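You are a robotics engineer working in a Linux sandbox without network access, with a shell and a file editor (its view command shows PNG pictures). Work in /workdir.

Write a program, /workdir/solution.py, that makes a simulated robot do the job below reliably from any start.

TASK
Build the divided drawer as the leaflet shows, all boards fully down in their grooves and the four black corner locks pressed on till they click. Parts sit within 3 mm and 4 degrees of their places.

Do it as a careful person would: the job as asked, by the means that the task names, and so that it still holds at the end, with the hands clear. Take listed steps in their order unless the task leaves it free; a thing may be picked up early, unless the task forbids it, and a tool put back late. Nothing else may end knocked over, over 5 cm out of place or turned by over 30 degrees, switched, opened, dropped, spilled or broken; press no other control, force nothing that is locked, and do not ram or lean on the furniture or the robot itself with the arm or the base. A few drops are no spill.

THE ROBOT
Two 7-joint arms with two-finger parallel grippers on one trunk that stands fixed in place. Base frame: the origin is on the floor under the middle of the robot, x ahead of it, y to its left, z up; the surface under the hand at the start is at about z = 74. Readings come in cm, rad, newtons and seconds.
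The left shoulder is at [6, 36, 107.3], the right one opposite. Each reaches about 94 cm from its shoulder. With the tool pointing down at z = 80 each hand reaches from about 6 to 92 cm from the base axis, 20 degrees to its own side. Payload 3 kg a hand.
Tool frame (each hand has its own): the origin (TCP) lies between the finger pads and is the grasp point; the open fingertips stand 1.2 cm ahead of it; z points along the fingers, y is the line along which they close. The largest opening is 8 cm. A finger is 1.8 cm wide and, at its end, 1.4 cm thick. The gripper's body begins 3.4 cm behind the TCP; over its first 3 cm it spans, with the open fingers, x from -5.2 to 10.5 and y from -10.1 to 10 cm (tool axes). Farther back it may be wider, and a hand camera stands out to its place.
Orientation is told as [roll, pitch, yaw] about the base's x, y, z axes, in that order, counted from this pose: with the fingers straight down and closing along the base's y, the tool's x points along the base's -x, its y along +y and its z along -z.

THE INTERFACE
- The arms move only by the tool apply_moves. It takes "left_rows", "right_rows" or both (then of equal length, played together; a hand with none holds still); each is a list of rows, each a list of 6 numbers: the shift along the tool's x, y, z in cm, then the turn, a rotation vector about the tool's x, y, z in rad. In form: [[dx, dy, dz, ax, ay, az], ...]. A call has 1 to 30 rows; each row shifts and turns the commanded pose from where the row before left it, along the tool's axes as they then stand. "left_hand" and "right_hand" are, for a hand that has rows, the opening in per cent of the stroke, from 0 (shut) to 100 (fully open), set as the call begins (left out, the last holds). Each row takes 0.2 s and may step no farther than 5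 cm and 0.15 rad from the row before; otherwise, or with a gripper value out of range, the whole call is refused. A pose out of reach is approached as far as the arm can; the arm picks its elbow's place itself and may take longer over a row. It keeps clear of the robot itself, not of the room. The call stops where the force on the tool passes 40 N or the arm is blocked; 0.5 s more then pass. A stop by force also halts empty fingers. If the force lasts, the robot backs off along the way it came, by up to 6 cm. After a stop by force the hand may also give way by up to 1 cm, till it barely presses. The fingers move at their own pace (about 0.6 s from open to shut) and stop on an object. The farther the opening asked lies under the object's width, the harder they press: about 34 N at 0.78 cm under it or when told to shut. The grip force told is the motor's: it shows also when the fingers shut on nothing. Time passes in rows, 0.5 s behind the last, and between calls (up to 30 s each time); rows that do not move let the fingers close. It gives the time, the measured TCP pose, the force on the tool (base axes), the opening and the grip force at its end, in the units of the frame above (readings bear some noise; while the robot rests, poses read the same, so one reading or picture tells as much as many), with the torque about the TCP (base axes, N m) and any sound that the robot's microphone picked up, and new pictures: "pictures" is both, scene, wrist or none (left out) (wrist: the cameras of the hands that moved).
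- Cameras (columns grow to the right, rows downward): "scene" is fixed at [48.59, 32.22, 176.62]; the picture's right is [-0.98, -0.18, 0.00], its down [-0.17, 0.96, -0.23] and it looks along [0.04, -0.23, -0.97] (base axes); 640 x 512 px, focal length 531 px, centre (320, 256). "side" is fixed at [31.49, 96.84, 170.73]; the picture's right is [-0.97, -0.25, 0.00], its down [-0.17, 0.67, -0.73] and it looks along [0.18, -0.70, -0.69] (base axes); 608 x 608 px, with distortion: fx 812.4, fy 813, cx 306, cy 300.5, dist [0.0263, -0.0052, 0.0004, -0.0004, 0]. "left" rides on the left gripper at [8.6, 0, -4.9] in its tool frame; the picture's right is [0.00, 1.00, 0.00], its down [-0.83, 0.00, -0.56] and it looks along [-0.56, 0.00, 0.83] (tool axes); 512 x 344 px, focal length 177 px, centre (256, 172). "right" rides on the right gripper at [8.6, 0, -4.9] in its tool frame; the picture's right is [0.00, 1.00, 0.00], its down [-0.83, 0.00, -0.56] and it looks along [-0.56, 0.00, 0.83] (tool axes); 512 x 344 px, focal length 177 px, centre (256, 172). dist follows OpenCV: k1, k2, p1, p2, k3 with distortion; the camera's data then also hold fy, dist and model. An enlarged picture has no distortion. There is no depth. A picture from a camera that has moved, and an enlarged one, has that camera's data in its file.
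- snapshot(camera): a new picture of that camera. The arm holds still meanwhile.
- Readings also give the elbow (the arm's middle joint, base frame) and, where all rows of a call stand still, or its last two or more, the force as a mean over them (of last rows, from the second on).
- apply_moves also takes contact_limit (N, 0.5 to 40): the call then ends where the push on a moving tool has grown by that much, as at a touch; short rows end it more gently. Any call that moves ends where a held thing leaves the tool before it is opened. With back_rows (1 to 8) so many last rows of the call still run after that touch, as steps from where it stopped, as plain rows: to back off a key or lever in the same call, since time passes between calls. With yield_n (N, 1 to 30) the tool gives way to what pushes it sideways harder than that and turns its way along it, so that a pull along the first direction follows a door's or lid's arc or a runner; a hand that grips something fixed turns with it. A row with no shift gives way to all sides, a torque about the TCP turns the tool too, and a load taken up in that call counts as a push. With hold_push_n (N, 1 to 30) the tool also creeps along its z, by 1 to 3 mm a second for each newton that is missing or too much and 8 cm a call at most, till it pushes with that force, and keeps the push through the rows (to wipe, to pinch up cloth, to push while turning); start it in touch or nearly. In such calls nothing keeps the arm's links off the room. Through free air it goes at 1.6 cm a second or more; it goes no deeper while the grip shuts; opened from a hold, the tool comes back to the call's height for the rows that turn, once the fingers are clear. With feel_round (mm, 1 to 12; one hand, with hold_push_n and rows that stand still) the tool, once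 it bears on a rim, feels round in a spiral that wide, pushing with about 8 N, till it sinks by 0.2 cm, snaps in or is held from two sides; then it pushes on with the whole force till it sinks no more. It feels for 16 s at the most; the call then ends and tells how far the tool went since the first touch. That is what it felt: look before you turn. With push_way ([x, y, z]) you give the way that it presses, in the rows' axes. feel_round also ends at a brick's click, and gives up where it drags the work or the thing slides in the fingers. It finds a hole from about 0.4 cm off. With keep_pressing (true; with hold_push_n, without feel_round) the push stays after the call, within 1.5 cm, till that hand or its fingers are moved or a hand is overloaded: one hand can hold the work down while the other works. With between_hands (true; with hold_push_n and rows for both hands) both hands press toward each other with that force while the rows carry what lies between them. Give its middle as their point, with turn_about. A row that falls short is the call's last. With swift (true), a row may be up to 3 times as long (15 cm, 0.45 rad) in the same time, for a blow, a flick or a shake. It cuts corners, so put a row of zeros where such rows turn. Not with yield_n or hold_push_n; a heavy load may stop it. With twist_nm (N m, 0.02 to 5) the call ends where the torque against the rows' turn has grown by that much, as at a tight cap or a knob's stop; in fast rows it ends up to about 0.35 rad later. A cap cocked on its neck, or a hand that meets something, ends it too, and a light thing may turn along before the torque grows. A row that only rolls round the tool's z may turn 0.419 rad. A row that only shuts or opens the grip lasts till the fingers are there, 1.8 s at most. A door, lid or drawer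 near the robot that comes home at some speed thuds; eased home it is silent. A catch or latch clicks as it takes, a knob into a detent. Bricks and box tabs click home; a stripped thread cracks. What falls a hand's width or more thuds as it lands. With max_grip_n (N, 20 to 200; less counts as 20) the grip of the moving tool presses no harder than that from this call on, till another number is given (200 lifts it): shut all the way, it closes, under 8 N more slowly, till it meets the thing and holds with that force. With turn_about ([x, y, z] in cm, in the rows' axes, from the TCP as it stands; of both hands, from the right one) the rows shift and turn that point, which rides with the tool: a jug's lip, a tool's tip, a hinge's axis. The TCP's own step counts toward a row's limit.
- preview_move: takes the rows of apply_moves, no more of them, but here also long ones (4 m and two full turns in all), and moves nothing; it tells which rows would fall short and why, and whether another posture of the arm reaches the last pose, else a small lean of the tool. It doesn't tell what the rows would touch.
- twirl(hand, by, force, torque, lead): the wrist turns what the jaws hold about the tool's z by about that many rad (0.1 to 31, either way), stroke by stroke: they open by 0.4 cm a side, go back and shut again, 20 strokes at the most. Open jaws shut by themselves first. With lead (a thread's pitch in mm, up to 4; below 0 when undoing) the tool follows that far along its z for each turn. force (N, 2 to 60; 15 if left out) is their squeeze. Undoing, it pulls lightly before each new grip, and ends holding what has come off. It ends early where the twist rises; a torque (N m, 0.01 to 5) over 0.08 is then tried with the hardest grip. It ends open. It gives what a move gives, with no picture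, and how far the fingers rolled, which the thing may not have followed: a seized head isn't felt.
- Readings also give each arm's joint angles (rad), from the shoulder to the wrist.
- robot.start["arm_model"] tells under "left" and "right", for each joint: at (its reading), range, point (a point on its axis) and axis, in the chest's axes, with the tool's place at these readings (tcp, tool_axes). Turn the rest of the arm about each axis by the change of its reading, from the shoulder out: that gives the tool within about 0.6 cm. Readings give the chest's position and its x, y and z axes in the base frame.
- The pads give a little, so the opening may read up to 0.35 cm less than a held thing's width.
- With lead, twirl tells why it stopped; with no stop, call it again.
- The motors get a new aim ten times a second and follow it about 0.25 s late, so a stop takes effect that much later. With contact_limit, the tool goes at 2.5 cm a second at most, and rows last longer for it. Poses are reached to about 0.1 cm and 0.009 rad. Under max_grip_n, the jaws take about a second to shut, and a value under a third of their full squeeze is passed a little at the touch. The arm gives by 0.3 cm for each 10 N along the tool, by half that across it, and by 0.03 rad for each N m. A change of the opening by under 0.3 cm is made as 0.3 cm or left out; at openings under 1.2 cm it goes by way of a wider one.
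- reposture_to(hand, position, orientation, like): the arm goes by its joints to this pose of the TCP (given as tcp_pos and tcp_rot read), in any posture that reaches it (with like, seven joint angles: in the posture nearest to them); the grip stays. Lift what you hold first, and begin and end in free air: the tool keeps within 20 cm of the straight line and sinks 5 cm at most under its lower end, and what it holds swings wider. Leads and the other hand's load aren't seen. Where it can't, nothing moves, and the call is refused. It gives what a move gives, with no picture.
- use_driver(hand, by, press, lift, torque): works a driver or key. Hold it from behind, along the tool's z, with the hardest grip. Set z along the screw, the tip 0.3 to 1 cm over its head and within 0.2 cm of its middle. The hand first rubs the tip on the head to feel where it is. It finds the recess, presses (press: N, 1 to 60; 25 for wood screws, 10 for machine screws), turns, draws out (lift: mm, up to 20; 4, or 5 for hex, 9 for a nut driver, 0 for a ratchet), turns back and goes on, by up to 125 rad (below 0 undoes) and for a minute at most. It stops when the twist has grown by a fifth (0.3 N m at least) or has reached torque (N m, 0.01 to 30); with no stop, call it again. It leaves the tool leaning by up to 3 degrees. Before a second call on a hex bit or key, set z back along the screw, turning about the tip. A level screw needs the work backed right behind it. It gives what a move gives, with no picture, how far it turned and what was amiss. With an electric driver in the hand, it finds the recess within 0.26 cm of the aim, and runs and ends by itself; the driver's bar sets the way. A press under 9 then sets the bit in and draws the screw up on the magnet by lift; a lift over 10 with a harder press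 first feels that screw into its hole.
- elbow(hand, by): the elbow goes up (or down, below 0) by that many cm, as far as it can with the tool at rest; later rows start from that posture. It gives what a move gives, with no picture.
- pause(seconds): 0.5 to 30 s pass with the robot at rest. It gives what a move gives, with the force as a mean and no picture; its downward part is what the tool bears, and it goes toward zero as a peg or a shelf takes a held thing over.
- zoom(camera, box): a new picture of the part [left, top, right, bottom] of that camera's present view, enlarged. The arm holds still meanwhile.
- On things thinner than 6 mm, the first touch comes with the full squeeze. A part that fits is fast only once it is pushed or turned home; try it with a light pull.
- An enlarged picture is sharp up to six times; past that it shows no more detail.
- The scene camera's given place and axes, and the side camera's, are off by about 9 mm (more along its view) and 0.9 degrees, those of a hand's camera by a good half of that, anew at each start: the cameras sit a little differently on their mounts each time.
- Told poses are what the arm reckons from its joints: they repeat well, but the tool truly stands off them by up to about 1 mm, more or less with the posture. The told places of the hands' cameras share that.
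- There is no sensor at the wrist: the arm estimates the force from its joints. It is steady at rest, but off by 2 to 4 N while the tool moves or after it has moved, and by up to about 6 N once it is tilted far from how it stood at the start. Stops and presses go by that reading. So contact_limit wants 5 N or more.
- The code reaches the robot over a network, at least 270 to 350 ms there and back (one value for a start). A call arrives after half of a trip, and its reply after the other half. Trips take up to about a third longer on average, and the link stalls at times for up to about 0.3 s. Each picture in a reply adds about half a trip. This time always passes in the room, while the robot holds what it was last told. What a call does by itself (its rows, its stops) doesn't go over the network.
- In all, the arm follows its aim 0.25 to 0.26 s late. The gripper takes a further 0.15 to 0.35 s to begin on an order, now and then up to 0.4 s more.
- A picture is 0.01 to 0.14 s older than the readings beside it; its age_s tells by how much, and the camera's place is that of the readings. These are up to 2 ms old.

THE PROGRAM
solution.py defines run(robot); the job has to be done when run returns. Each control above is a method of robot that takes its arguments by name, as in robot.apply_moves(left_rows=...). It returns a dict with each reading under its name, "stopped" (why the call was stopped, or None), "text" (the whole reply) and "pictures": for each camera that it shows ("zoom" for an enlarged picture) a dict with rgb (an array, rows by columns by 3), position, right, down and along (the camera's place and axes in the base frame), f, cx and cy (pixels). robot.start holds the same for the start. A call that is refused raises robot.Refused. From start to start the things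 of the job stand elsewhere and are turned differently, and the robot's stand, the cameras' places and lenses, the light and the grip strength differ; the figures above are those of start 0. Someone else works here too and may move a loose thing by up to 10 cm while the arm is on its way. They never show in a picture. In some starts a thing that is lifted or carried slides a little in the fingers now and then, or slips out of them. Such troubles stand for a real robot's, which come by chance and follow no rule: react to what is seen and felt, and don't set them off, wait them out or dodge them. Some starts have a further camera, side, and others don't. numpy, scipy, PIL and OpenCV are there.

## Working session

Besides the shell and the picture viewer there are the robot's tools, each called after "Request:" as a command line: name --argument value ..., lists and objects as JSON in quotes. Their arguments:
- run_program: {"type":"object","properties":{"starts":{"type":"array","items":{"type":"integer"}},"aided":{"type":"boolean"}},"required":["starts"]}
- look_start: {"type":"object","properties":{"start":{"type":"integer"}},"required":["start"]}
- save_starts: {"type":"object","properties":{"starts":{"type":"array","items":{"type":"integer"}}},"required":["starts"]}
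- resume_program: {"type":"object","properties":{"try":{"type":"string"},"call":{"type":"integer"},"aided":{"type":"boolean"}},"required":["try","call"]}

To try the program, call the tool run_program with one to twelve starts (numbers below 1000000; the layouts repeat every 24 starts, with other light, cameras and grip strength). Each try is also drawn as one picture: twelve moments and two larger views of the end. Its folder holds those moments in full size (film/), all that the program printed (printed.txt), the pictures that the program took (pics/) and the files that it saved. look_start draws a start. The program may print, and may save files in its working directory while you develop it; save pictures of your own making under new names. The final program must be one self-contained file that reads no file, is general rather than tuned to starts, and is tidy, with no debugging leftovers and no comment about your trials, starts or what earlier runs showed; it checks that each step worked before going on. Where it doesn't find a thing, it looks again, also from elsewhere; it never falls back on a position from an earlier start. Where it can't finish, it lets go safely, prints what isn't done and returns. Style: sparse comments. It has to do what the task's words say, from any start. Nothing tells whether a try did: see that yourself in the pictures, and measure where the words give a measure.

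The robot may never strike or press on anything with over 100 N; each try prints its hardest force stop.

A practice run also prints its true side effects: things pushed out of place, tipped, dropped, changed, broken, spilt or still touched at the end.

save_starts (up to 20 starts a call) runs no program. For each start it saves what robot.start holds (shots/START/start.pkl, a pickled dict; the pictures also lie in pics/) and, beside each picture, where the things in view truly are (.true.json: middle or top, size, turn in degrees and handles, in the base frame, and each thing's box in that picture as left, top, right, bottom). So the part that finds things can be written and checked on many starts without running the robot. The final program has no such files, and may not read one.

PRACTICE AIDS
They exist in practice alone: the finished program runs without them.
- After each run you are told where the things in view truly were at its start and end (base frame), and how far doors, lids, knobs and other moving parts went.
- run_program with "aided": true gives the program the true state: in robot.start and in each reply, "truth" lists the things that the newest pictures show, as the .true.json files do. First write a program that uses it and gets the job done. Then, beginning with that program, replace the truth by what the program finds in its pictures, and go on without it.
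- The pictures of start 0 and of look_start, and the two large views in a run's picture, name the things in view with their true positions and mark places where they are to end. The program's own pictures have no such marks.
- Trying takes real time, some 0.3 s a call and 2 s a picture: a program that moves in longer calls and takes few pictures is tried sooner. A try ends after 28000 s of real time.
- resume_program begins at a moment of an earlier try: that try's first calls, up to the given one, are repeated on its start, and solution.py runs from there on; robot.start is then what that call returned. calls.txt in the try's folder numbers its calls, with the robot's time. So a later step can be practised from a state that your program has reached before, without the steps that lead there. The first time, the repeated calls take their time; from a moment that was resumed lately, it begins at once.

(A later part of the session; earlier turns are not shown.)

View /workdir/pics/a.png

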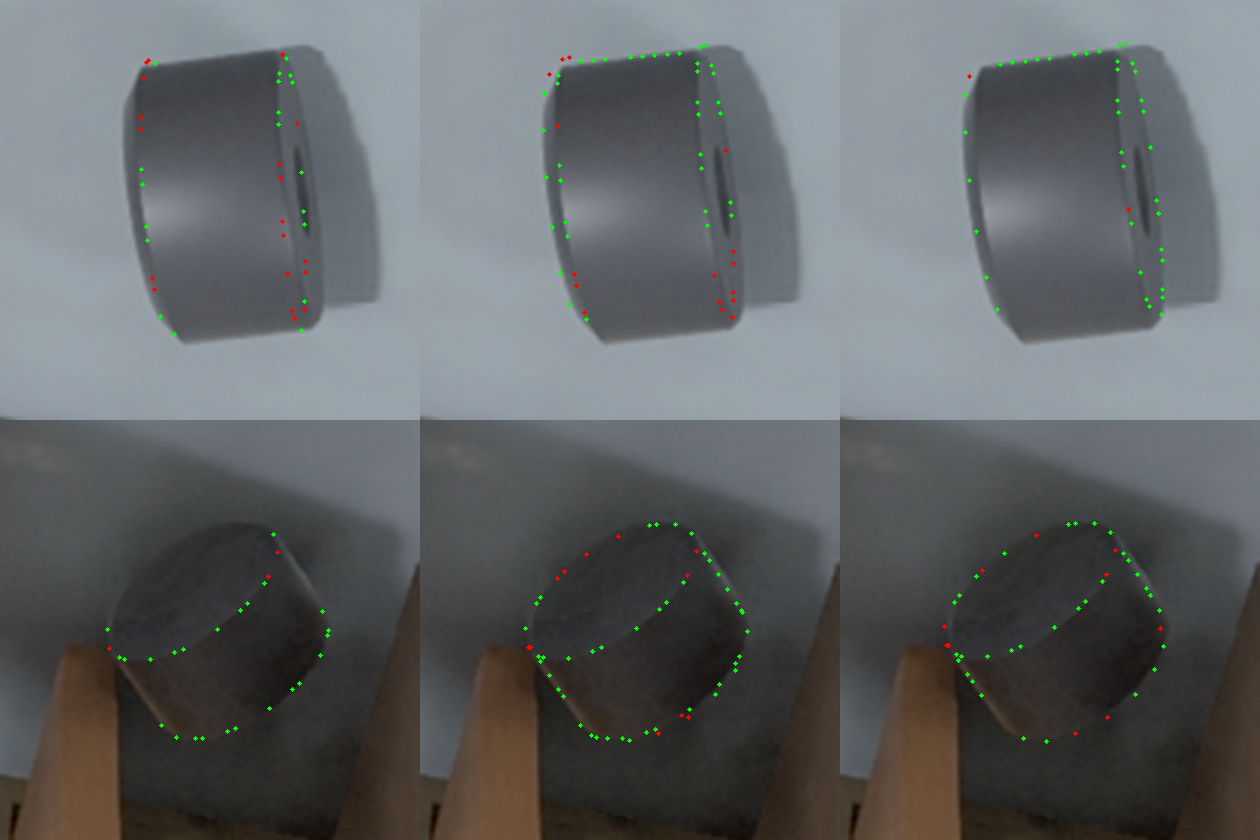

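```bash
cd /workdir; ls; ls dev; wc -l src/*; diff -r src dev/src_048 | head -300
```

```text
__pycache__
dev
dump.py
pics
runs
shots
solution.py
src
start0
build.sh
cal.pkl
drop.py
e1.py
e2.py
e3.py
e4.py
e5.py
e6.py
ed.py
ends.py
f1.py
f2.py
f3.py
fallback_028.py
final_035.py
final_038.py
final_044.py
g1.py
g2.py
g3.py
g4.py
g5.py
g6.py
g7.py
h1.py
h2.py
h3.py
h4.py
h5.py
h6.py
h7.py
h8.py
hook.py
hook_palm.py
k1.py
k10.py
k11.py
k2.py
k3.py
k4.py
k5.py
k6.py
k7.py
k8.py
k9.py
layouts.py
lf.pkl
lg.py
lib0.py
lockfall.py
lockoff.py
lockscores.py
mont.py
plan.out
plan.py
r1.py
r2.py
reach.py
secondlook.py
show.py
sink.py
sol.py
src_021
src_029
src_031
src_032
src_034
src_038
src_044
src_048
st.sh
sum.sh
sweep.py
t1.py
t10.py
t11.py
t12.py
t13.py
t14.py
t15.py
t16.py
t17.py
t18.py
t19.py
t2.py
t20.py
t21.py
t22.py
t23.py
t24.py
t25.py
t3.py
t4.py
t5.py
t6.py
t7.py
t8.py
t9.py
t_202.py
t_drag.py
tr.py
vt.py
wrap.py
    96 src/a_geom.py
   190 src/b_shapes.py
   357 src/c_vision.py
   186 src/d_arm.py
   302 src/e_bench.py
   321 src/f_boards.py
   539 src/g_fallen.py
   475 src/h_locks.py
    22 src/i_run.py
  2488 total
diff -r src/b_shapes.py dev/src_048/b_shapes.py
155,158d154
< def circle(radius):
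<     return [(radius * np.cos(a), radius * np.sin(a)) for a in np.arange(16) * np.pi / 8]
< 
< 
160c156
<     ring = circle(LOCK_RADIUS)
---
>     ring = [(LOCK_RADIUS * np.cos(a), LOCK_RADIUS * np.sin(a)) for a in np.arange(16) * np.pi / 8]
diff -r src/e_bench.py dev/src_048/e_bench.py
40c40
<         self.table_colour, self.lock_fell = None, False
---
>         self.table_colour = None
diff -r src/h_locks.py dev/src_048/h_locks.py
5d4
< TURNING_TILTS = (-0.45, -0.1, 0.2, 0.5, 0.8)
9,16d7
< class Lock(Body):
<     """A loose lock: the place under its middle, and the way that its closed face points."""
< 
<     def __init__(self, place, top=UP):
<         super().__init__(LOCK.shape, planar(*place))
<         self.place, self.top = np.array(place), top
< 
< 
64,77c55,62
<     """Fits a lock that stands near a place or, once one fell, may lie there. Returns how sure that is, and the lock."""
<     view, others, near, middle = views[-1], lock_screens(bench), span(within, 0.15), (0, 0, LOCK_HEIGHT / 2)
<     T = search([view], LOCK.shape, [planar(*place)], (near, near, [0]), 0.15)[0]
<     bodies = [Body(LOCK.shape, T, [0.5, 0.5, 0.02, 0.002, 0.002, 0.002])]
<     if bench.lock_fell:
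<         lying = twist([-LOCK_HEIGHT / 2, 0, LOCK_RADIUS, 0, np.pi / 2, 0])
<         frames = [planar(*place, yaw) @ lying for yaw in np.arange(24) * np.pi / 12]
<         bodies += [Body(LOCK.shape, T, [0.02, 0.5, 0.5, 0.2, 0.002, 0.002])
<                    for T in search([view], LOCK.shape, frames, ([0], near, near), 0.15, 3)]
<     score, T = max(((fit(views, [body], others, reach=(0.3, 0.2, 0.15, 0.1)) + 0.05 * body.T[2, 2] - 0.05, body.T)
<                     for body in bodies), key=lambda f: f[0])
<     lock = Lock((*apply(T, middle)[:2], place[2]), T[:3, 2])
<     inside, outside = (apply(frame, np.insert(circle(radius), 2, 0.65, axis=1))
<                        for frame, radius in ((T, 0.8), (lock.T, 2.2)))
---
>     """Fits a lock that stands near a place. Returns how sure that is, and the lock."""
>     view, others = views[-1], lock_screens(bench)
>     T = search([view], LOCK.shape, [planar(*place)], (span(within, 0.15), span(within, 0.15), [0]), 0.15)[0]
>     lock = Body(LOCK.shape, T, [0.5, 0.5, 0.02, 0.002, 0.002, 0.002])
>     score = fit(views, [lock], others, reach=(0.3, 0.2, 0.15, 0.1))
>     lock.sigma = None
>     circle = np.array([(np.cos(a), np.sin(a), 0) for a in np.arange(24) * np.pi / 12])
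>     inside, outside = (apply(lock.T, circle * radius + 0.65 * UP) for radius in (0.8, 2.2))
79c64
<     if min(len(inside), len(outside)) < 4:
---
>     if min(len(inside), len(outside)) < 6:
87,110d71
< def shows_hole(view, lock, face):
<     """Tells whether the face of a lock that points this way has the hole."""
<     centre = lock.place + (UP * LOCK_HEIGHT if face[2] > 0.5 else UP * LOCK_RADIUS + face * LOCK_HEIGHT / 2)
<     T = pose(Rotation.align_vectors([face], [UP])[0].as_matrix(), centre)
<     hole = Body(Shape(outline(circle(0.33), 0)), T, [0.3, 0.3, 0.01, 0.002, 0.002, 0.002])
<     return fit([view], [hole], reach=(0.25, 0.15, 0.1, 0.06)) > 0.3
< 
< 
< def examine_lock(bench, lock):
<     """Looks closely at one face of a lock, to learn which way up it lies. Returns the lock as it is seen."""
<     point = lock.place[None] + UP
<     for arm in bench.nearest_arms(lock.place):
<         aside = lock.top * (1, 1, 0) * np.sign(lock.top @ (arm.shoulder - lock.place))
<         goal = bench.viewpoint(arm, lock.place + 17 * UP + 12 * aside, point)
<         if goal is not None:
<             bench.ready(arm)
<             bench.travel(arm, goal)
<             views = arm.look_closely(point, 5.0)
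<             lock = fit_lock(bench, views, lock.place, 1.2)[1]
<             face = lock.top * np.sign(lock.top @ (views[0].T[:3, 3] - point[0]))
<             return Lock(lock.place, -face if shows_hole(views[-1], lock, face) else face)
<     return lock
< 
< 
131c92
<             if all(np.linalg.norm(spot - lock.place) > 1.8 for score, lock in found if score > SURE):
---
>             if all(np.linalg.norm(spot - lock.T[:3, 3]) > 1.8 for score, lock in found if score > SURE):
133c94
<                 score -= 0.12 * sum(np.linalg.norm(lock.place - miss) < 1.5 for miss in bench.misses)
---
>                 score -= 0.12 * sum(np.linalg.norm(lock.T[:3, 3] - miss) < 1.5 for miss in bench.misses)
163c124
<     litter = clutter(bench, pictures, lock.place, 16)
---
>     litter = clutter(bench, pictures, lock.T[:3, 3], 16)
173c134
< def easiest_hold(bench, arm, place, tilt, lock=None, litter=(), sight=None, yaws=None):
---
> def easiest_hold(bench, arm, place, tilt, lock=None, litter=(), sight=None):
176c137
<     for yaw in yaws or np.arange(60) * np.pi / 30:
---
>     for yaw in np.arange(60) * np.pi / 30:
221,236d181
< def easiest_turn(bench, pictures, lock):
<     """The best way to turn a lock toward upright, by setting it down with the hand at another tilt, or None."""
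<     lying, litter, plans = lock.top[2] > -0.5, neighbours(bench, pictures, lock), []
<     spots = sorted(free_spots(bench, pictures), key=lambda p: -min(abs(apply(inv(bench.drawer.T), p)[1]), 21)
<                    + 0.2 * min(np.linalg.norm(arm.shoulder - p) for arm in bench.arms))[:8]
<     for arm, second in itertools.product(bench.arms, TURNING_TILTS):
<         down, put = min((easiest_hold(bench, arm, spot, second, lock) for spot in [lock.place] + spots),
<                         key=lambda found: found[0])
<         for first in TURNING_TILTS:
<             yaws = [np.arctan2(lock.top[1], lock.top[0]) + np.pi * (second > first)] if lying else None
<             cost, grasp = easiest_hold(bench, arm, lock.place, first, lock, litter, yaws=yaws)
<             short = abs(second - first) < (0.85 if lying else 1.2)
<             plans.append(Fetch(cost + down + 20 * short - abs(second - first), arm, lock, grasp, put))
<     return min((plan for plan in plans if np.isfinite(plan.cost)), key=lambda plan: plan.cost, default=None)
< 
< 
239,241d183
<     for lock in bench.locks:
<         if lock.top[2] < 0.5:
<             return easiest_turn(bench, pictures, lock)
244c186
<     grasps = {(way, lock): easiest_hold(bench, way[0], lock.place, way[1], lock, litter[lock])
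---
>     grasps = {(way, lock): easiest_hold(bench, way[0], lock.T[:3, 3], way[1], lock, litter[lock])
330c272
<         litter = clutter(bench, pictures, lock.place, 25)
---
>         litter = clutter(bench, pictures, lock.T[:3, 3], 25)
347c289
<             score, found = fit_lock(bench, arm.look_closely(top, 3.0), lock.place, 1.2)
---
>             score, found = fit_lock(bench, arm.look_closely(top, 3.0), lock.T[:3, 3], 1.2)
359c301
<         bench.misses.append(lock.place)
---
>         bench.misses.append(lock.T[:3, 3])
361c303
<     grasp = shifted(grasp, found.place - lock.place)
---
>     grasp = shifted(grasp, found.T[:3, 3] - lock.T[:3, 3])
368c310
<         held = inv(arm.T) @ planar(*found.place, arm.yaw(arm.T))
---
>         held = inv(arm.T) @ planar(*found.T[:3, 3], arm.yaw(arm.T))
376c318
<         bench.misses.append(lock.place)
---
>         bench.misses.append(lock.T[:3, 3])
385c327
<     bench.locks.append(Lock(ground(bench, (arm.T @ arm.load.T)[:3, 3])))
---
>     bench.locks.append(Body(LOCK.shape, planar(*ground(bench, (arm.T @ arm.load.T)[:3, 3]))))
440c382
<     for _ in range(24):
---
>     for _ in range(20):
443,444d384
<             if bench.lock_fell:
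<                 bench.locks = [examine_lock(bench, lock) for lock in bench.locks]
459,460d398
<                 if fetch.lock.top[2] < 0.5:
<                     bench.locks = []
467c405
<             bench.locks, bench.lock_fell = [], True
---
>             bench.locks = []
```

```bash
cd /workdir; cat src/h_locks.py; cat src/i_run.py
```

```text
# ---------------------------------------------------------------- locks

LOCK_OPENING, LOCK_HOVER, EASY_FETCH, SURE = 3.8, 1.4, 14, 0.46
LOCK_TILTS = (-0.2, 0.0, 0.2, 0.35, 0.45, 0.55, 0.6, 0.65, 0.72, 0.8)
TURNING_TILTS = (-0.45, -0.1, 0.2, 0.5, 0.8)
NUDGES = ((0, 0), (-0.17, 0), (0.17, 0), (-0.1, 0.17), (-0.1, -0.17), (-0.35, 0), (0.1, 0.17), (0.1, -0.17), (0.35, 0))


class Lock(Body):
    """A loose lock: the place under its middle, and the way that its closed face points."""

    def __init__(self, place, top=UP):
        super().__init__(LOCK.shape, planar(*place))
        self.place, self.top = np.array(place), top


def table_like(colour):
    """Tells for colours, given as shares of the table's, whether they may be the table in light or shade."""
    bright = colour.mean(-1)
    return (np.ptp(colour, axis=-1) < 0.22 * bright + 0.03) & (bright > 0.3) & (bright < 1.45)


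def ground(bench, points):
    """The points, brought to the height of what lies under them: the table or a holder's shelf."""
    points = np.array(points, float)
    points[..., 2] = TABLE
    for holder in bench.holders:
        inside = abs(apply(inv(holder.T), points)[..., :2]) < holder.bare.boxes[0, 1, :2]
        points[..., 2] += SHELF * inside.all(-1)
    return points


def lock_screens(bench):
    """What may stand before a lock in a picture."""
    return [bench.drawer, *bench.leaflets] + [Body(Shape(boxes=h.shape.boxes[1:]), h.T) for h in bench.holders]


def dark_spots(bench, view):
    """Places on the table or on a holder that may be locks, the likeliest first."""
    centre, axis = bench.drawer.T[:2, 3], span(55, 0.25)
    grid = np.stack(np.meshgrid(centre[0] + axis, centre[1] + axis, [0], indexing="ij"), -1)[:, :, 0]
    grid = ground(bench, grid) + 0.65 * UP
    colour = view.sample(view.project(grid)[0], view.rgb) / bench.table(view)
    bright, bare = colour.mean(-1), view.bare(grid, lock_screens(bench))
    plain = (table_like(colour) | ~view.bare(grid, bench.holders)) & bare
    dx, dy = np.meshgrid(span(2.75, 0.25), span(2.75, 0.25))
    radius, sector = np.hypot(dx, dy), np.arctan2(dy, dx) // (np.pi / 4) % 8

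    def mean(values, where):
        return cv2.filter2D(np.float32(values), -1, np.float32(where / where.sum()))

    core, ring = (radius > 0.4) & (radius < 1.0), (radius > 1.7) & (radius < 2.7)
    beside = [(mean(bright * bare, ring & (sector == k)) + 0.1) / (mean(bare, ring & (sector == k)) + 0.1)
              for k in range(8)]
    darkness = 1 - mean(bright, core) / np.maximum(np.sort(beside, axis=0)[1], 0.05)
    score = darkness * (mean(plain, ring) / (mean(bare, ring) + 0.1)) ** 2
    score *= (mean(bare, core) > 0.4) & (mean(np.ptp(colour, axis=-1), core) < 0.15) & (grid[..., 0] > 20)
    score /= 1 + (np.linalg.norm(grid[..., :2] - centre, axis=-1) / 55) ** 4
    peaks = (score >= ndimage.maximum_filter(score, 11)) & (score > 0.08)
    return grid[peaks][np.argsort(-score[peaks])] - 0.65 * UP


def fit_lock(bench, views, place, within):
    """Fits a lock that stands near a place or, once one fell, may lie there. Returns how sure that is, and the lock."""
    view, others, near, middle = views[-1], lock_screens(bench), span(within, 0.15), (0, 0, LOCK_HEIGHT / 2)
    T = search([view], LOCK.shape, [planar(*place)], (near, near, [0]), 0.15)[0]
    bodies = [Body(LOCK.shape, T, [0.5, 0.5, 0.02, 0.002, 0.002, 0.002])]
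    if bench.lock_fell:
        lying = twist([-LOCK_HEIGHT / 2, 0, LOCK_RADIUS, 0, np.pi / 2, 0])
        frames = [planar(*place, yaw) @ lying for yaw in np.arange(24) * np.pi / 12]
        bodies += [Body(LOCK.shape, T, [0.02, 0.5, 0.5, 0.2, 0.002, 0.002])
                   for T in search([view], LOCK.shape, frames, ([0], near, near), 0.15, 3)]
    score, T = max(((fit(views, [body], others, reach=(0.3, 0.2, 0.15, 0.1)) + 0.05 * body.T[2, 2] - 0.05, body.T)
                    for body in bodies), key=lambda f: f[0])
    lock = Lock((*apply(T, middle)[:2], place[2]), T[:3, 2])
    inside, outside = (apply(frame, np.insert(circle(radius), 2, 0.65, axis=1))
                       for frame, radius in ((T, 0.8), (lock.T, 2.2)))
    inside, outside = inside[view.bare(inside, others)], outside[view.bare(outside, others)]
    if min(len(inside), len(outside)) < 4:
        return 0.0, lock
    inside, outside = (np.percentile(view.sample(view.project(points)[0], view.rgb) + 1.0, share, axis=0)
                       for points, share in ((inside, 40), (outside, 70)))
    grey = min(np.ptp(inside / outside), np.ptp(inside / bench.table(view))) < 0.25
    return score * ((inside / outside).mean() < 0.72) * grey, lock


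def shows_hole(view, lock, face):
    """Tells whether the face of a lock that points this way has the hole."""
    centre = lock.place + (UP * LOCK_HEIGHT if face[2] > 0.5 else UP * LOCK_RADIUS + face * LOCK_HEIGHT / 2)
    T = pose(Rotation.align_vectors([face], [UP])[0].as_matrix(), centre)
    hole = Body(Shape(outline(circle(0.33), 0)), T, [0.3, 0.3, 0.01, 0.002, 0.002, 0.002])
    return fit([view], [hole], reach=(0.25, 0.15, 0.1, 0.06)) > 0.3


def examine_lock(bench, lock):
    """Looks closely at one face of a lock, to learn which way up it lies. Returns the lock as it is seen."""
    point = lock.place[None] + UP
    for arm in bench.nearest_arms(lock.place):
        aside = lock.top * (1, 1, 0) * np.sign(lock.top @ (arm.shoulder - lock.place))
        goal = bench.viewpoint(arm, lock.place + 17 * UP + 12 * aside, point)
        if goal is not None:
            bench.ready(arm)
            bench.travel(arm, goal)
            views = arm.look_closely(point, 5.0)
            lock = fit_lock(bench, views, lock.place, 1.2)[1]
            face = lock.top * np.sign(lock.top @ (views[0].T[:3, 3] - point[0]))
            return Lock(lock.place, -face if shows_hole(views[-1], lock, face) else face)
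    return lock


def views_round_drawer(bench):
    yield bench.clear_scene()
    for y, x in itertools.product((-26, 0, 26), (16, -14)):
        place = apply(bench.drawer.T, (x, y, 0))
        for arm in bench.nearest_arms(place):
            bench.ready(arm)
            view = bench.overlook(arm, place[None], 36)
            if view is not None:
                yield view
                break


def find_locks(bench, wanted):
    """Finds the locks that still lie about. Returns the pictures that were taken."""
    found, pictures = [], []
    for view in views_round_drawer(bench):
        view.blockers.append(Body(bench.drawer.shape, bench.drawer.T))  # the drawer may be slid later
        pictures.append(view)
        spots = [p for p in dark_spots(bench, view) if np.linalg.norm(view.T[:3, 3] - p) < 0.35 * view.f]
        for spot in spots[:12 if view.camera == "scene" else 6]:
            if all(np.linalg.norm(spot - lock.place) > 1.8 for score, lock in found if score > SURE):
                score, lock = fit_lock(bench, [zoom(bench.robot, view, spot + 0.65 * UP, 5.0)], spot, 1.0)
                score -= 0.12 * sum(np.linalg.norm(lock.place - miss) < 1.5 for miss in bench.misses)
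                same = [f for f in found if apart(lock.T, f[1].T, (0, 0, 0)) < 2]
                found = [f for f in found if f not in same] + [max(same + [(score, lock)], key=lambda f: f[0])]
                bench.locks = [lock for score, lock in found if score > SURE]
                if len(bench.locks) == wanted:
                    return pictures
    if not bench.locks:
        score, lock = max(found, key=lambda f: f[0], default=(0, None))
        if score < 0.15:
            raise Trouble("a lock isn't to be seen")
        bench.locks = [lock]
    return pictures


def clutter(bench, pictures, centre, within):
    """Points of the coloured things that stand round a place. The floor past the table's edge counts as such."""
    axis = span(within, 0.7)
    points = centre + np.stack(np.meshgrid(axis, axis, (0.5, 2.0, 3.6, 5.2), indexing="ij"), -1)
    free, seen = np.zeros((2, *points.shape[:3]), bool)
    for view in pictures:
        known = view.bare(points, bench.things())
        colour = view.sample(view.project(points)[0], cv2.blur(view.rgb, (3, 3))) / bench.table(view)
        free |= known & (np.ptp(colour, axis=-1) < 0.3 * colour.mean(-1) + 0.05)
        seen |= known
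    solid = seen & ~free
    return points[solid & ndimage.binary_dilation(solid[..., 0])[..., None]]


def neighbours(bench, pictures, lock):
    """The clutter round a lock, less the floor that shows in front of the drawer."""
    litter = clutter(bench, pictures, lock.place, 16)
    return litter[apply(inv(bench.drawer.home), litter)[:, 0] > -18]


def lock_hold(yaw, tilt):
    """The tool in a lock's frame, with the fingertips just clear of what the lock stands on."""
    T = tool_pose((0, 0, 0.75), yaw, tilt)
    return shifted(T, -T[:3, 2] * (1.2 * np.cos(tilt) + 0.9 * abs(np.sin(tilt)) - 0.58) / np.cos(tilt))


def easiest_hold(bench, arm, place, tilt, lock=None, litter=(), sight=None, yaws=None):
    """The best way for a hand to stand at a lock's place at this tilt, as (cost, tool pose)."""
    options = []
    for yaw in yaws or np.arange(60) * np.pi / 30:
        T = planar(*place) @ lock_hold(yaw, tilt)
        cost = arm.strain(T, raised(T, 6)) + 0.1 * abs(arm.roll(T)[1])
        options.append((cost + (0 if sight is None else 2 - 2 * arm.sees(raised(T, 1.5), sight)), T))
    best, hand = (np.inf, None), fingers(LOCK_OPENING)
    for cost, T in sorted(options, key=lambda option: option[0]):
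        if cost >= best[0]:
            break
        room = arm.room(T, PALM.skin(), bench.things(lock))
        room = min(room, 0.3 + clearance(apply(T, hand.skin()), bench.things(lock if sight is None else bench.drawer)))
        cost += 3 * max(0, 1.2 - room) + 15 * max(0, 0.5 - room) if room > 0.05 else np.inf
        if len(litter):
            room = clearance(litter, [Body(PALM + hand, T)])
            cost += 2 * max(0, 1.5 - room) + 15 * max(0, 0.9 - room)
        if cost < best[0]:
            best = cost, T
    return best


def is_free(bench, pictures, place, within):
    patch = place + [(x, y, 0.05) for x in span(within, within / 2) for y in span(within, within / 2)]
    return clearance(patch + UP * 0.3, bench.things()) > 0.3 and any(
        table_like(view.sample(view.project(patch)[0], view.rgb) / bench.table(view)).all()
        and view.bare(patch, bench.things()).all() for view in pictures)


def free_spots(bench, pictures):
    """Bare places of the table near the drawer."""
    places = apply(levelled(bench.drawer.T, TABLE), list(itertools.product(span(20, 2), span(22, 2), [0])))
    return [place for place in places if is_free(bench, pictures, place, 2.5)]


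def stud_hold(bench, arm, stud, tilt):
    sight = apply(bench.drawer.T, [(x, y, RIM) for x in span(11, 2.75)
                                   for y in span(14, 3.5) if np.hypot(x - stud[0], y - stud[1]) < 16])
    return easiest_hold(bench, arm, apply(bench.drawer.T, (*stud, RIM)), tilt, sight=sight)


class Fetch:
    """A way to bring a lock to a stud. With no stud it is set down, to be taken up in another way."""

    def __init__(self, cost, arm, lock, grasp, put, stud=None):
        self.cost, self.arm, self.lock, self.grasp, self.put, self.stud = cost, arm, lock, grasp, put, stud


def easiest_turn(bench, pictures, lock):
    """The best way to turn a lock toward upright, by setting it down with the hand at another tilt, or None."""
    lying, litter, plans = lock.top[2] > -0.5, neighbours(bench, pictures, lock), []
    spots = sorted(free_spots(bench, pictures), key=lambda p: -min(abs(apply(inv(bench.drawer.T), p)[1]), 21)
                   + 0.2 * min(np.linalg.norm(arm.shoulder - p) for arm in bench.arms))[:8]
    for arm, second in itertools.product(bench.arms, TURNING_TILTS):
        down, put = min((easiest_hold(bench, arm, spot, second, lock) for spot in [lock.place] + spots),
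                        key=lambda found: found[0])
        for first in TURNING_TILTS:
            yaws = [np.arctan2(lock.top[1], lock.top[0]) + np.pi * (second > first)] if lying else None
            cost, grasp = easiest_hold(bench, arm, lock.place, first, lock, litter, yaws=yaws)
            short = abs(second - first) < (0.85 if lying else 1.2)
            plans.append(Fetch(cost + down + 20 * short - abs(second - first), arm, lock, grasp, put))
    return min((plan for plan in plans if np.isfinite(plan.cost)), key=lambda plan: plan.cost, default=None)


def easiest_fetch(bench, pictures, studs):
    """The best way to get on with the stud that is hardest to reach, or None."""
    for lock in bench.locks:
        if lock.top[2] < 0.5:
            return easiest_turn(bench, pictures, lock)
    ways = list(itertools.product(bench.arms, LOCK_TILTS))
    litter = {lock: neighbours(bench, pictures, lock) for lock in bench.locks}
    grasps = {(way, lock): easiest_hold(bench, way[0], lock.place, way[1], lock, litter[lock])
              for way in ways for lock in bench.locks}
    puts = {(way, stud): stud_hold(bench, way[0], stud, way[1]) for way in ways for stud in studs}
    effort = {(arm, tilt): 2 * abs(tilt - 0.2) + 0.5 * arm.parked + (not arm.lens.quality) for arm, tilt in ways}

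    def relays(stud):
        second = min(ways, key=lambda way: puts[way, stud][0] + effort[way])
        spots = sorted(free_spots(bench, pictures),
                       key=lambda p: max(np.linalg.norm(a.shoulder - p) for a in bench.arms))
        for spot in spots[:6]:
            onward = puts[second, stud][0] + easiest_hold(bench, second[0], spot, second[1])[0]
            for first in ways:
                lock = min(bench.locks, key=lambda other: grasps[first, other][0])
                cost, grasp = grasps[first, lock]
                if np.isfinite(cost + onward):
                    down, put = easiest_hold(bench, first[0], spot, first[1], lock)
                    yield Fetch(cost + down + onward + effort[first] + 3, first[0], lock, grasp, put)

    for stud in sorted(studs, key=lambda s: -min(puts[way, s][0] for way in ways)):
        direct = (Fetch(grasps[way, lock][0] + puts[way, stud][0] + effort[way], way[0], lock, grasps[way, lock][1],
                        puts[way, stud][1], stud) for way in ways for lock in bench.locks)
        best = min(direct, key=lambda fetch: fetch.cost)
        if best.cost > EASY_FETCH:
            best = min([best, *relays(stud)], key=lambda fetch: fetch.cost)
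        if np.isfinite(best.cost):
            return best
    return None


class Sweep(Carry):
    """A way to draw a lock nearer with the far end of a divider from the drawer."""

    def __init__(self, arm, drawer, board, hold, cost, start, stroke, litter):
        super().__init__(arm, drawer, board, hold, start @ planar(0, 0, 0, np.pi * (hold[0, 3] > 0)), cost)
        self.stroke, self.litter = stroke, litter
        self.cost += arm.strain(shifted(self.put, stroke))

    def weigh_room(self, bench):
        super().weigh_room(bench)
        for T in self.arm.steps([self.put, shifted(self.put, self.stroke)], 3.0) if np.isfinite(self.cost) else ():
            room = min(self.arm.room(T, PALM.skin(), bench.things()), clearance(self.litter, [Body(PALM, T)]))
            self.cost += max(0, 1.5 - room) if room > 0.3 else np.inf

    def carry_out(self, bench, *_):
        arm = take_board(bench, self)
        if arm is not None:
            bench.travel(arm, raised(self.put @ inv(self.hold) @ inv(arm.load.T), 2))
            if not arm.lower(2, 0.4, guard=7):
                arm.move(shifted(arm.T, self.stroke), step=0.5, guard=10)
            arm.lower(-2, 1.0)
        return arm


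def strokes(bench, pictures, lock, litter):
    """The ways in which a divider's end at +x can push a lock to a handier place, as (cost, first pose, stroke)."""
    here, rest = levelled(lock.T, TABLE)[:3, 3], bench.things(lock)

    def awkward(place):
        far = min(np.linalg.norm(arm.shoulder - place) for arm in bench.arms)
        hand = place + [(6 * np.cos(a), 6 * np.sin(a), 8) for a in np.arange(12) * np.pi / 6]
        return (max(0, far - 88) - 2 * clearance([place + 5.5 * UP], rest) - clearance(hand, bench.leaflets)
                - np.linalg.norm(litter - place, axis=1).min(initial=9))

    for bearing, length in itertools.product(np.arange(24) * np.pi / 12, (3, 6, 9, 12)):
        push = planar(*here, bearing)
        goal = apply(push, (length, 0, 0))
        gain = awkward(here) - awkward(goal)
        if gain < 0.5 or not is_free(bench, pictures, goal, 1.0):
            continue
        for side, (pitch, beyond) in itertools.product((-1, 1), ((0.1, 2.5), (0.25, 2.0), (0.25, 1.2), (0.42, 1.2))):
            corner = push @ planar(-LOCK_RADIUS - 1, side * beyond, 0.2, side * np.pi / 2)
            start = corner @ twist([0, 0, 0, 0, pitch, 0]) @ planar(-SHORT.length / 2, 0)
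            stroke = push[:3, 0] * (length + 0.7)
            way = [shifted(start, share * stroke) for share in np.linspace(0, 1, length // 2 + 2)]
            room = min(min(clearance(apply(T, SHORT.shape.skin()), rest) for T in way),
                       clearance(litter, [Body(SHORT.shape, T) for T in way]))
            if room > 0.2:
                yield 3 * max(0, 1.2 - room) - beyond / 2 - gain, start, stroke


def easiest_sweep(bench, pictures):
    holds = [((offset < -5) + abs(tilt - 0.3) + 1.5 - depth, board_hold(end, offset, SHORT.height - depth, tilt))
             for end in (0, np.pi) for offset in (-2.8, -8.4) for tilt in (0.05, 0.25, 0.45)
             for depth in (1.5, 1.05, 0.6)]
    plans = []
    for lock in bench.locks:
        litter = clutter(bench, pictures, lock.place, 25)
        for first, start, stroke in strokes(bench, pictures, lock, litter):
            plans += [Sweep(arm, bench.drawer, board, hold, first + second, start, stroke, litter)
                      for arm, (second, hold) in itertools.product(bench.arms, holds)
                      if arm.slack(start @ planar(0, 0, 0, np.pi * (hold[0, 3] > 0)) @ hold) > 0
                      for board in bench.drawer.parts if board[0] is SHORT]
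    return cheapest(bench, plans)


def sight_lock(bench, arm, lock, grasp):
    """Measures a lock anew, from over its grasp or else from farther off. Returns None if it isn't there."""
    screens, known = bench.stands() + bench.leaflets, lock
    top, foot = np.split(apply(lock.T, LOCK.shape.edges[:, 0]), 2)
    farther = (bench.lookout(arm, rim, 20, arm.yaw(grasp), screens) for rim in (foot, top))
    for above in itertools.chain([raised(grasp, 6)], farther):
        if above is not None and not hidden(top, (above @ arm.eye.T)[:3, 3], screens).any():
            bench.travel(arm, above, LOCK_OPENING)
            score, found = fit_lock(bench, arm.look_closely(top, 3.0), lock.place, 1.2)
            if score > 0.45 * arm.lens.quality:
                return found
            known = None
    return known


def take_lock(bench, arm, lock, grasp):
    """Picks a lock up, if it still lies where it was seen."""
    bench.ready(arm)
    found = sight_lock(bench, arm, lock, grasp)
    if found is None:
        bench.misses.append(lock.place)
        return False
    grasp = shifted(grasp, found.place - lock.place)
    if apart(arm.T, raised(grasp, 6), np.eye(3) * 10) > 2.5:
        bench.travel(arm, raised(grasp, 6), LOCK_OPENING)
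    arm.move(raised(grasp, 2.2), step=1.5)
    arm.align(raised(grasp, 2.2), np.eye(4), 0, (0.06, 0.1))
    arm.lower(arm.T[2, 3] - grasp[2, 3], 0.4, guard=8)
    if apart(arm.T, grasp, (0, 0, 0)) < 0.35:
        held = inv(arm.T) @ planar(*found.place, arm.yaw(arm.T))
        arm.move(opening=0)
        if abs(arm.gap - LOCK.thickness + 0.15) < 0.3:
            arm.load = Load(LOCK, shifted(held, (0, -held[1, 3], 0)), arm.T)
            bench.locks.remove(lock)
            arm.lower(-2, 1.0)
            return True
        arm.release(LOCK_OPENING)
        bench.misses.append(lock.place)
    arm.shunned.append(grasp)
    arm.lower(-6, 2.0)
    return False


def set_down(bench, arm, put):
    bench.travel(arm, raised(put, 2.5))
    arm.lower(3.0, 0.4, guard=7)
    bench.locks.append(Lock(ground(bench, (arm.T @ arm.load.T)[:3, 3])))
    arm.release(LOCK_OPENING)
    arm.lower(-6, 2.0)


def gauge_lock(load, views):
    """Measures whether the lock has slid up or down in the fingers. Returns its pose in the tool frame."""
    views, found = [from_tool(view) for view in views], []
    for guess in [load.T] + search(views, LOCK.shape, [load.T], ([0], [0], span(0.8, 0.1)), 0.1, 2):
        body = Body(LOCK.shape, guess, [0.02, 0.03, 0.1, 0.002, 0.02, 0.002])
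        score = fit(views, [body], reach=(0.15, 0.12, 0.08, 0.06))
        found.append((score - 0.15 * apart(body.T, load.T, (0, 0, 0)), (inv(load.T) @ body.T)[2, 3]))
    slide = max(found)[1]
    return load.T @ planar(0, 0, slide) if abs(slide) > 0.25 else load.T


def hover_lock(bench, arm, seat):
    """Brings the held lock over its stud and measures both. Returns the tool's pose for the lock on its seat."""
    drawer = bench.drawer
    for _ in range(3):
        bench.travel(arm, raised(drawer.T @ seat @ inv(arm.load.T), LOCK_HOVER))
        views = arm.look_closely(apply(drawer.T @ seat, [(0, 0, 1)]), 2.0)
        arm.load.T = gauge_lock(arm.load, views)
        if bench.track(arm, drawer, views):
            break
    return drawer.level() @ seat @ inv(arm.load.T)


def press_lock(bench, arm, stud, put):
    """Presses the held lock onto a stud. Tells whether it clicked; if not, it is still held."""
    seat, presses = planar(*stud, RIM, heading(put @ arm.load.T) - heading(bench.drawer.T)), 0
    for nudge in NUDGES:
        goal = hover_lock(bench, arm, seat @ planar(*nudge))
        arm.align(raised(goal, LOCK_HOVER), arm.load.T, 0, (0.05, 0.05))
        arm.sounds = ""
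        arm.lower(LOCK_HOVER + 0.2, 0.25, guard=8)
        if arm.T[2, 3] < goal[2, 3] + 0.45:  # the stud is in the hole
            presses += 1
            for _ in range(10):
                if "snap" in arm.sounds or arm.force[2] > 32 or arm.lower(0.25, 0.15):
                    break
            arm.lower(-0.03 * max(arm.force[2], 0), 0.3)
        if "snap" in arm.sounds:
            arm.release(LOCK_OPENING)
            arm.lower(-5, 1.5)
            bench.drawer.add(LOCK, planar(*stud, RIM))
            return True
        arm.lower(arm.T[2, 3] - goal[2, 3] - LOCK_HOVER, 0.5)
        if presses == 2:
            break
    return False


def fit_locks(bench):
    studs = list(STUDS)
    for _ in range(24):
        if not bench.locks:
            pictures = find_locks(bench, len(studs))
            if bench.lock_fell:
                bench.locks = [examine_lock(bench, lock) for lock in bench.locks]
        fetch = with_room(bench, lambda: easiest_fetch(bench, pictures, studs), EASY_FETCH)
        if fetch is None:
            sweep = easiest_sweep(bench, pictures)
            if sweep is None:
                raise Trouble("no hand can bring a lock to its stud")
            build(bench, *sweep.board, sweep.carry_out)
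            bench.locks = []
            continue
        arm = fetch.arm
        try:
            if not take_lock(bench, arm, fetch.lock, fetch.grasp):
                bench.locks = []
            elif fetch.stud is None:
                set_down(bench, arm, fetch.put)
                if fetch.lock.top[2] < 0.5:
                    bench.locks = []
            elif press_lock(bench, arm, fetch.stud, fetch.put):
                studs.remove(fetch.stud)
            else:
                set_down(bench, arm, arm.load.origin)
        except Lost:
            arm.release(LOCK_OPENING)
            bench.locks, bench.lock_fell = [], True
        except Stuck:
            if arm.load:
                set_down(bench, arm, arm.load.origin)
        if not studs:
            return
    raise Trouble("the locks don't click onto their studs")


# ---------------------------------------------------------------- the job

def run(robot):
    bench = Bench(robot)
    try:
        bench.survey()
        for kind, seat in SEATS:
            build(bench, kind, seat)
        slide_drawer(bench, 0.0)
        fit_locks(bench)
        slide_drawer(bench, 0.0)
    except (Trouble, robot.Refused) as trouble:
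        missing = Counter([kind.name for kind, _ in SEATS] + [LOCK.name] * len(STUDS))
        missing -= Counter(kind.name for kind, _ in bench.drawer.parts)
        print(f"Not done: {trouble}. Parts not fitted: {dict(missing)}")
    for arm in sorted(bench.arms, key=lambda a: a.load is None):
        try:
            if arm.load:
                put_back(bench, arm)
            bench.park(arm)
        except (Trouble, robot.Refused) as trouble:
            print(f"The {arm.side} hand isn't clear: {trouble}")
```

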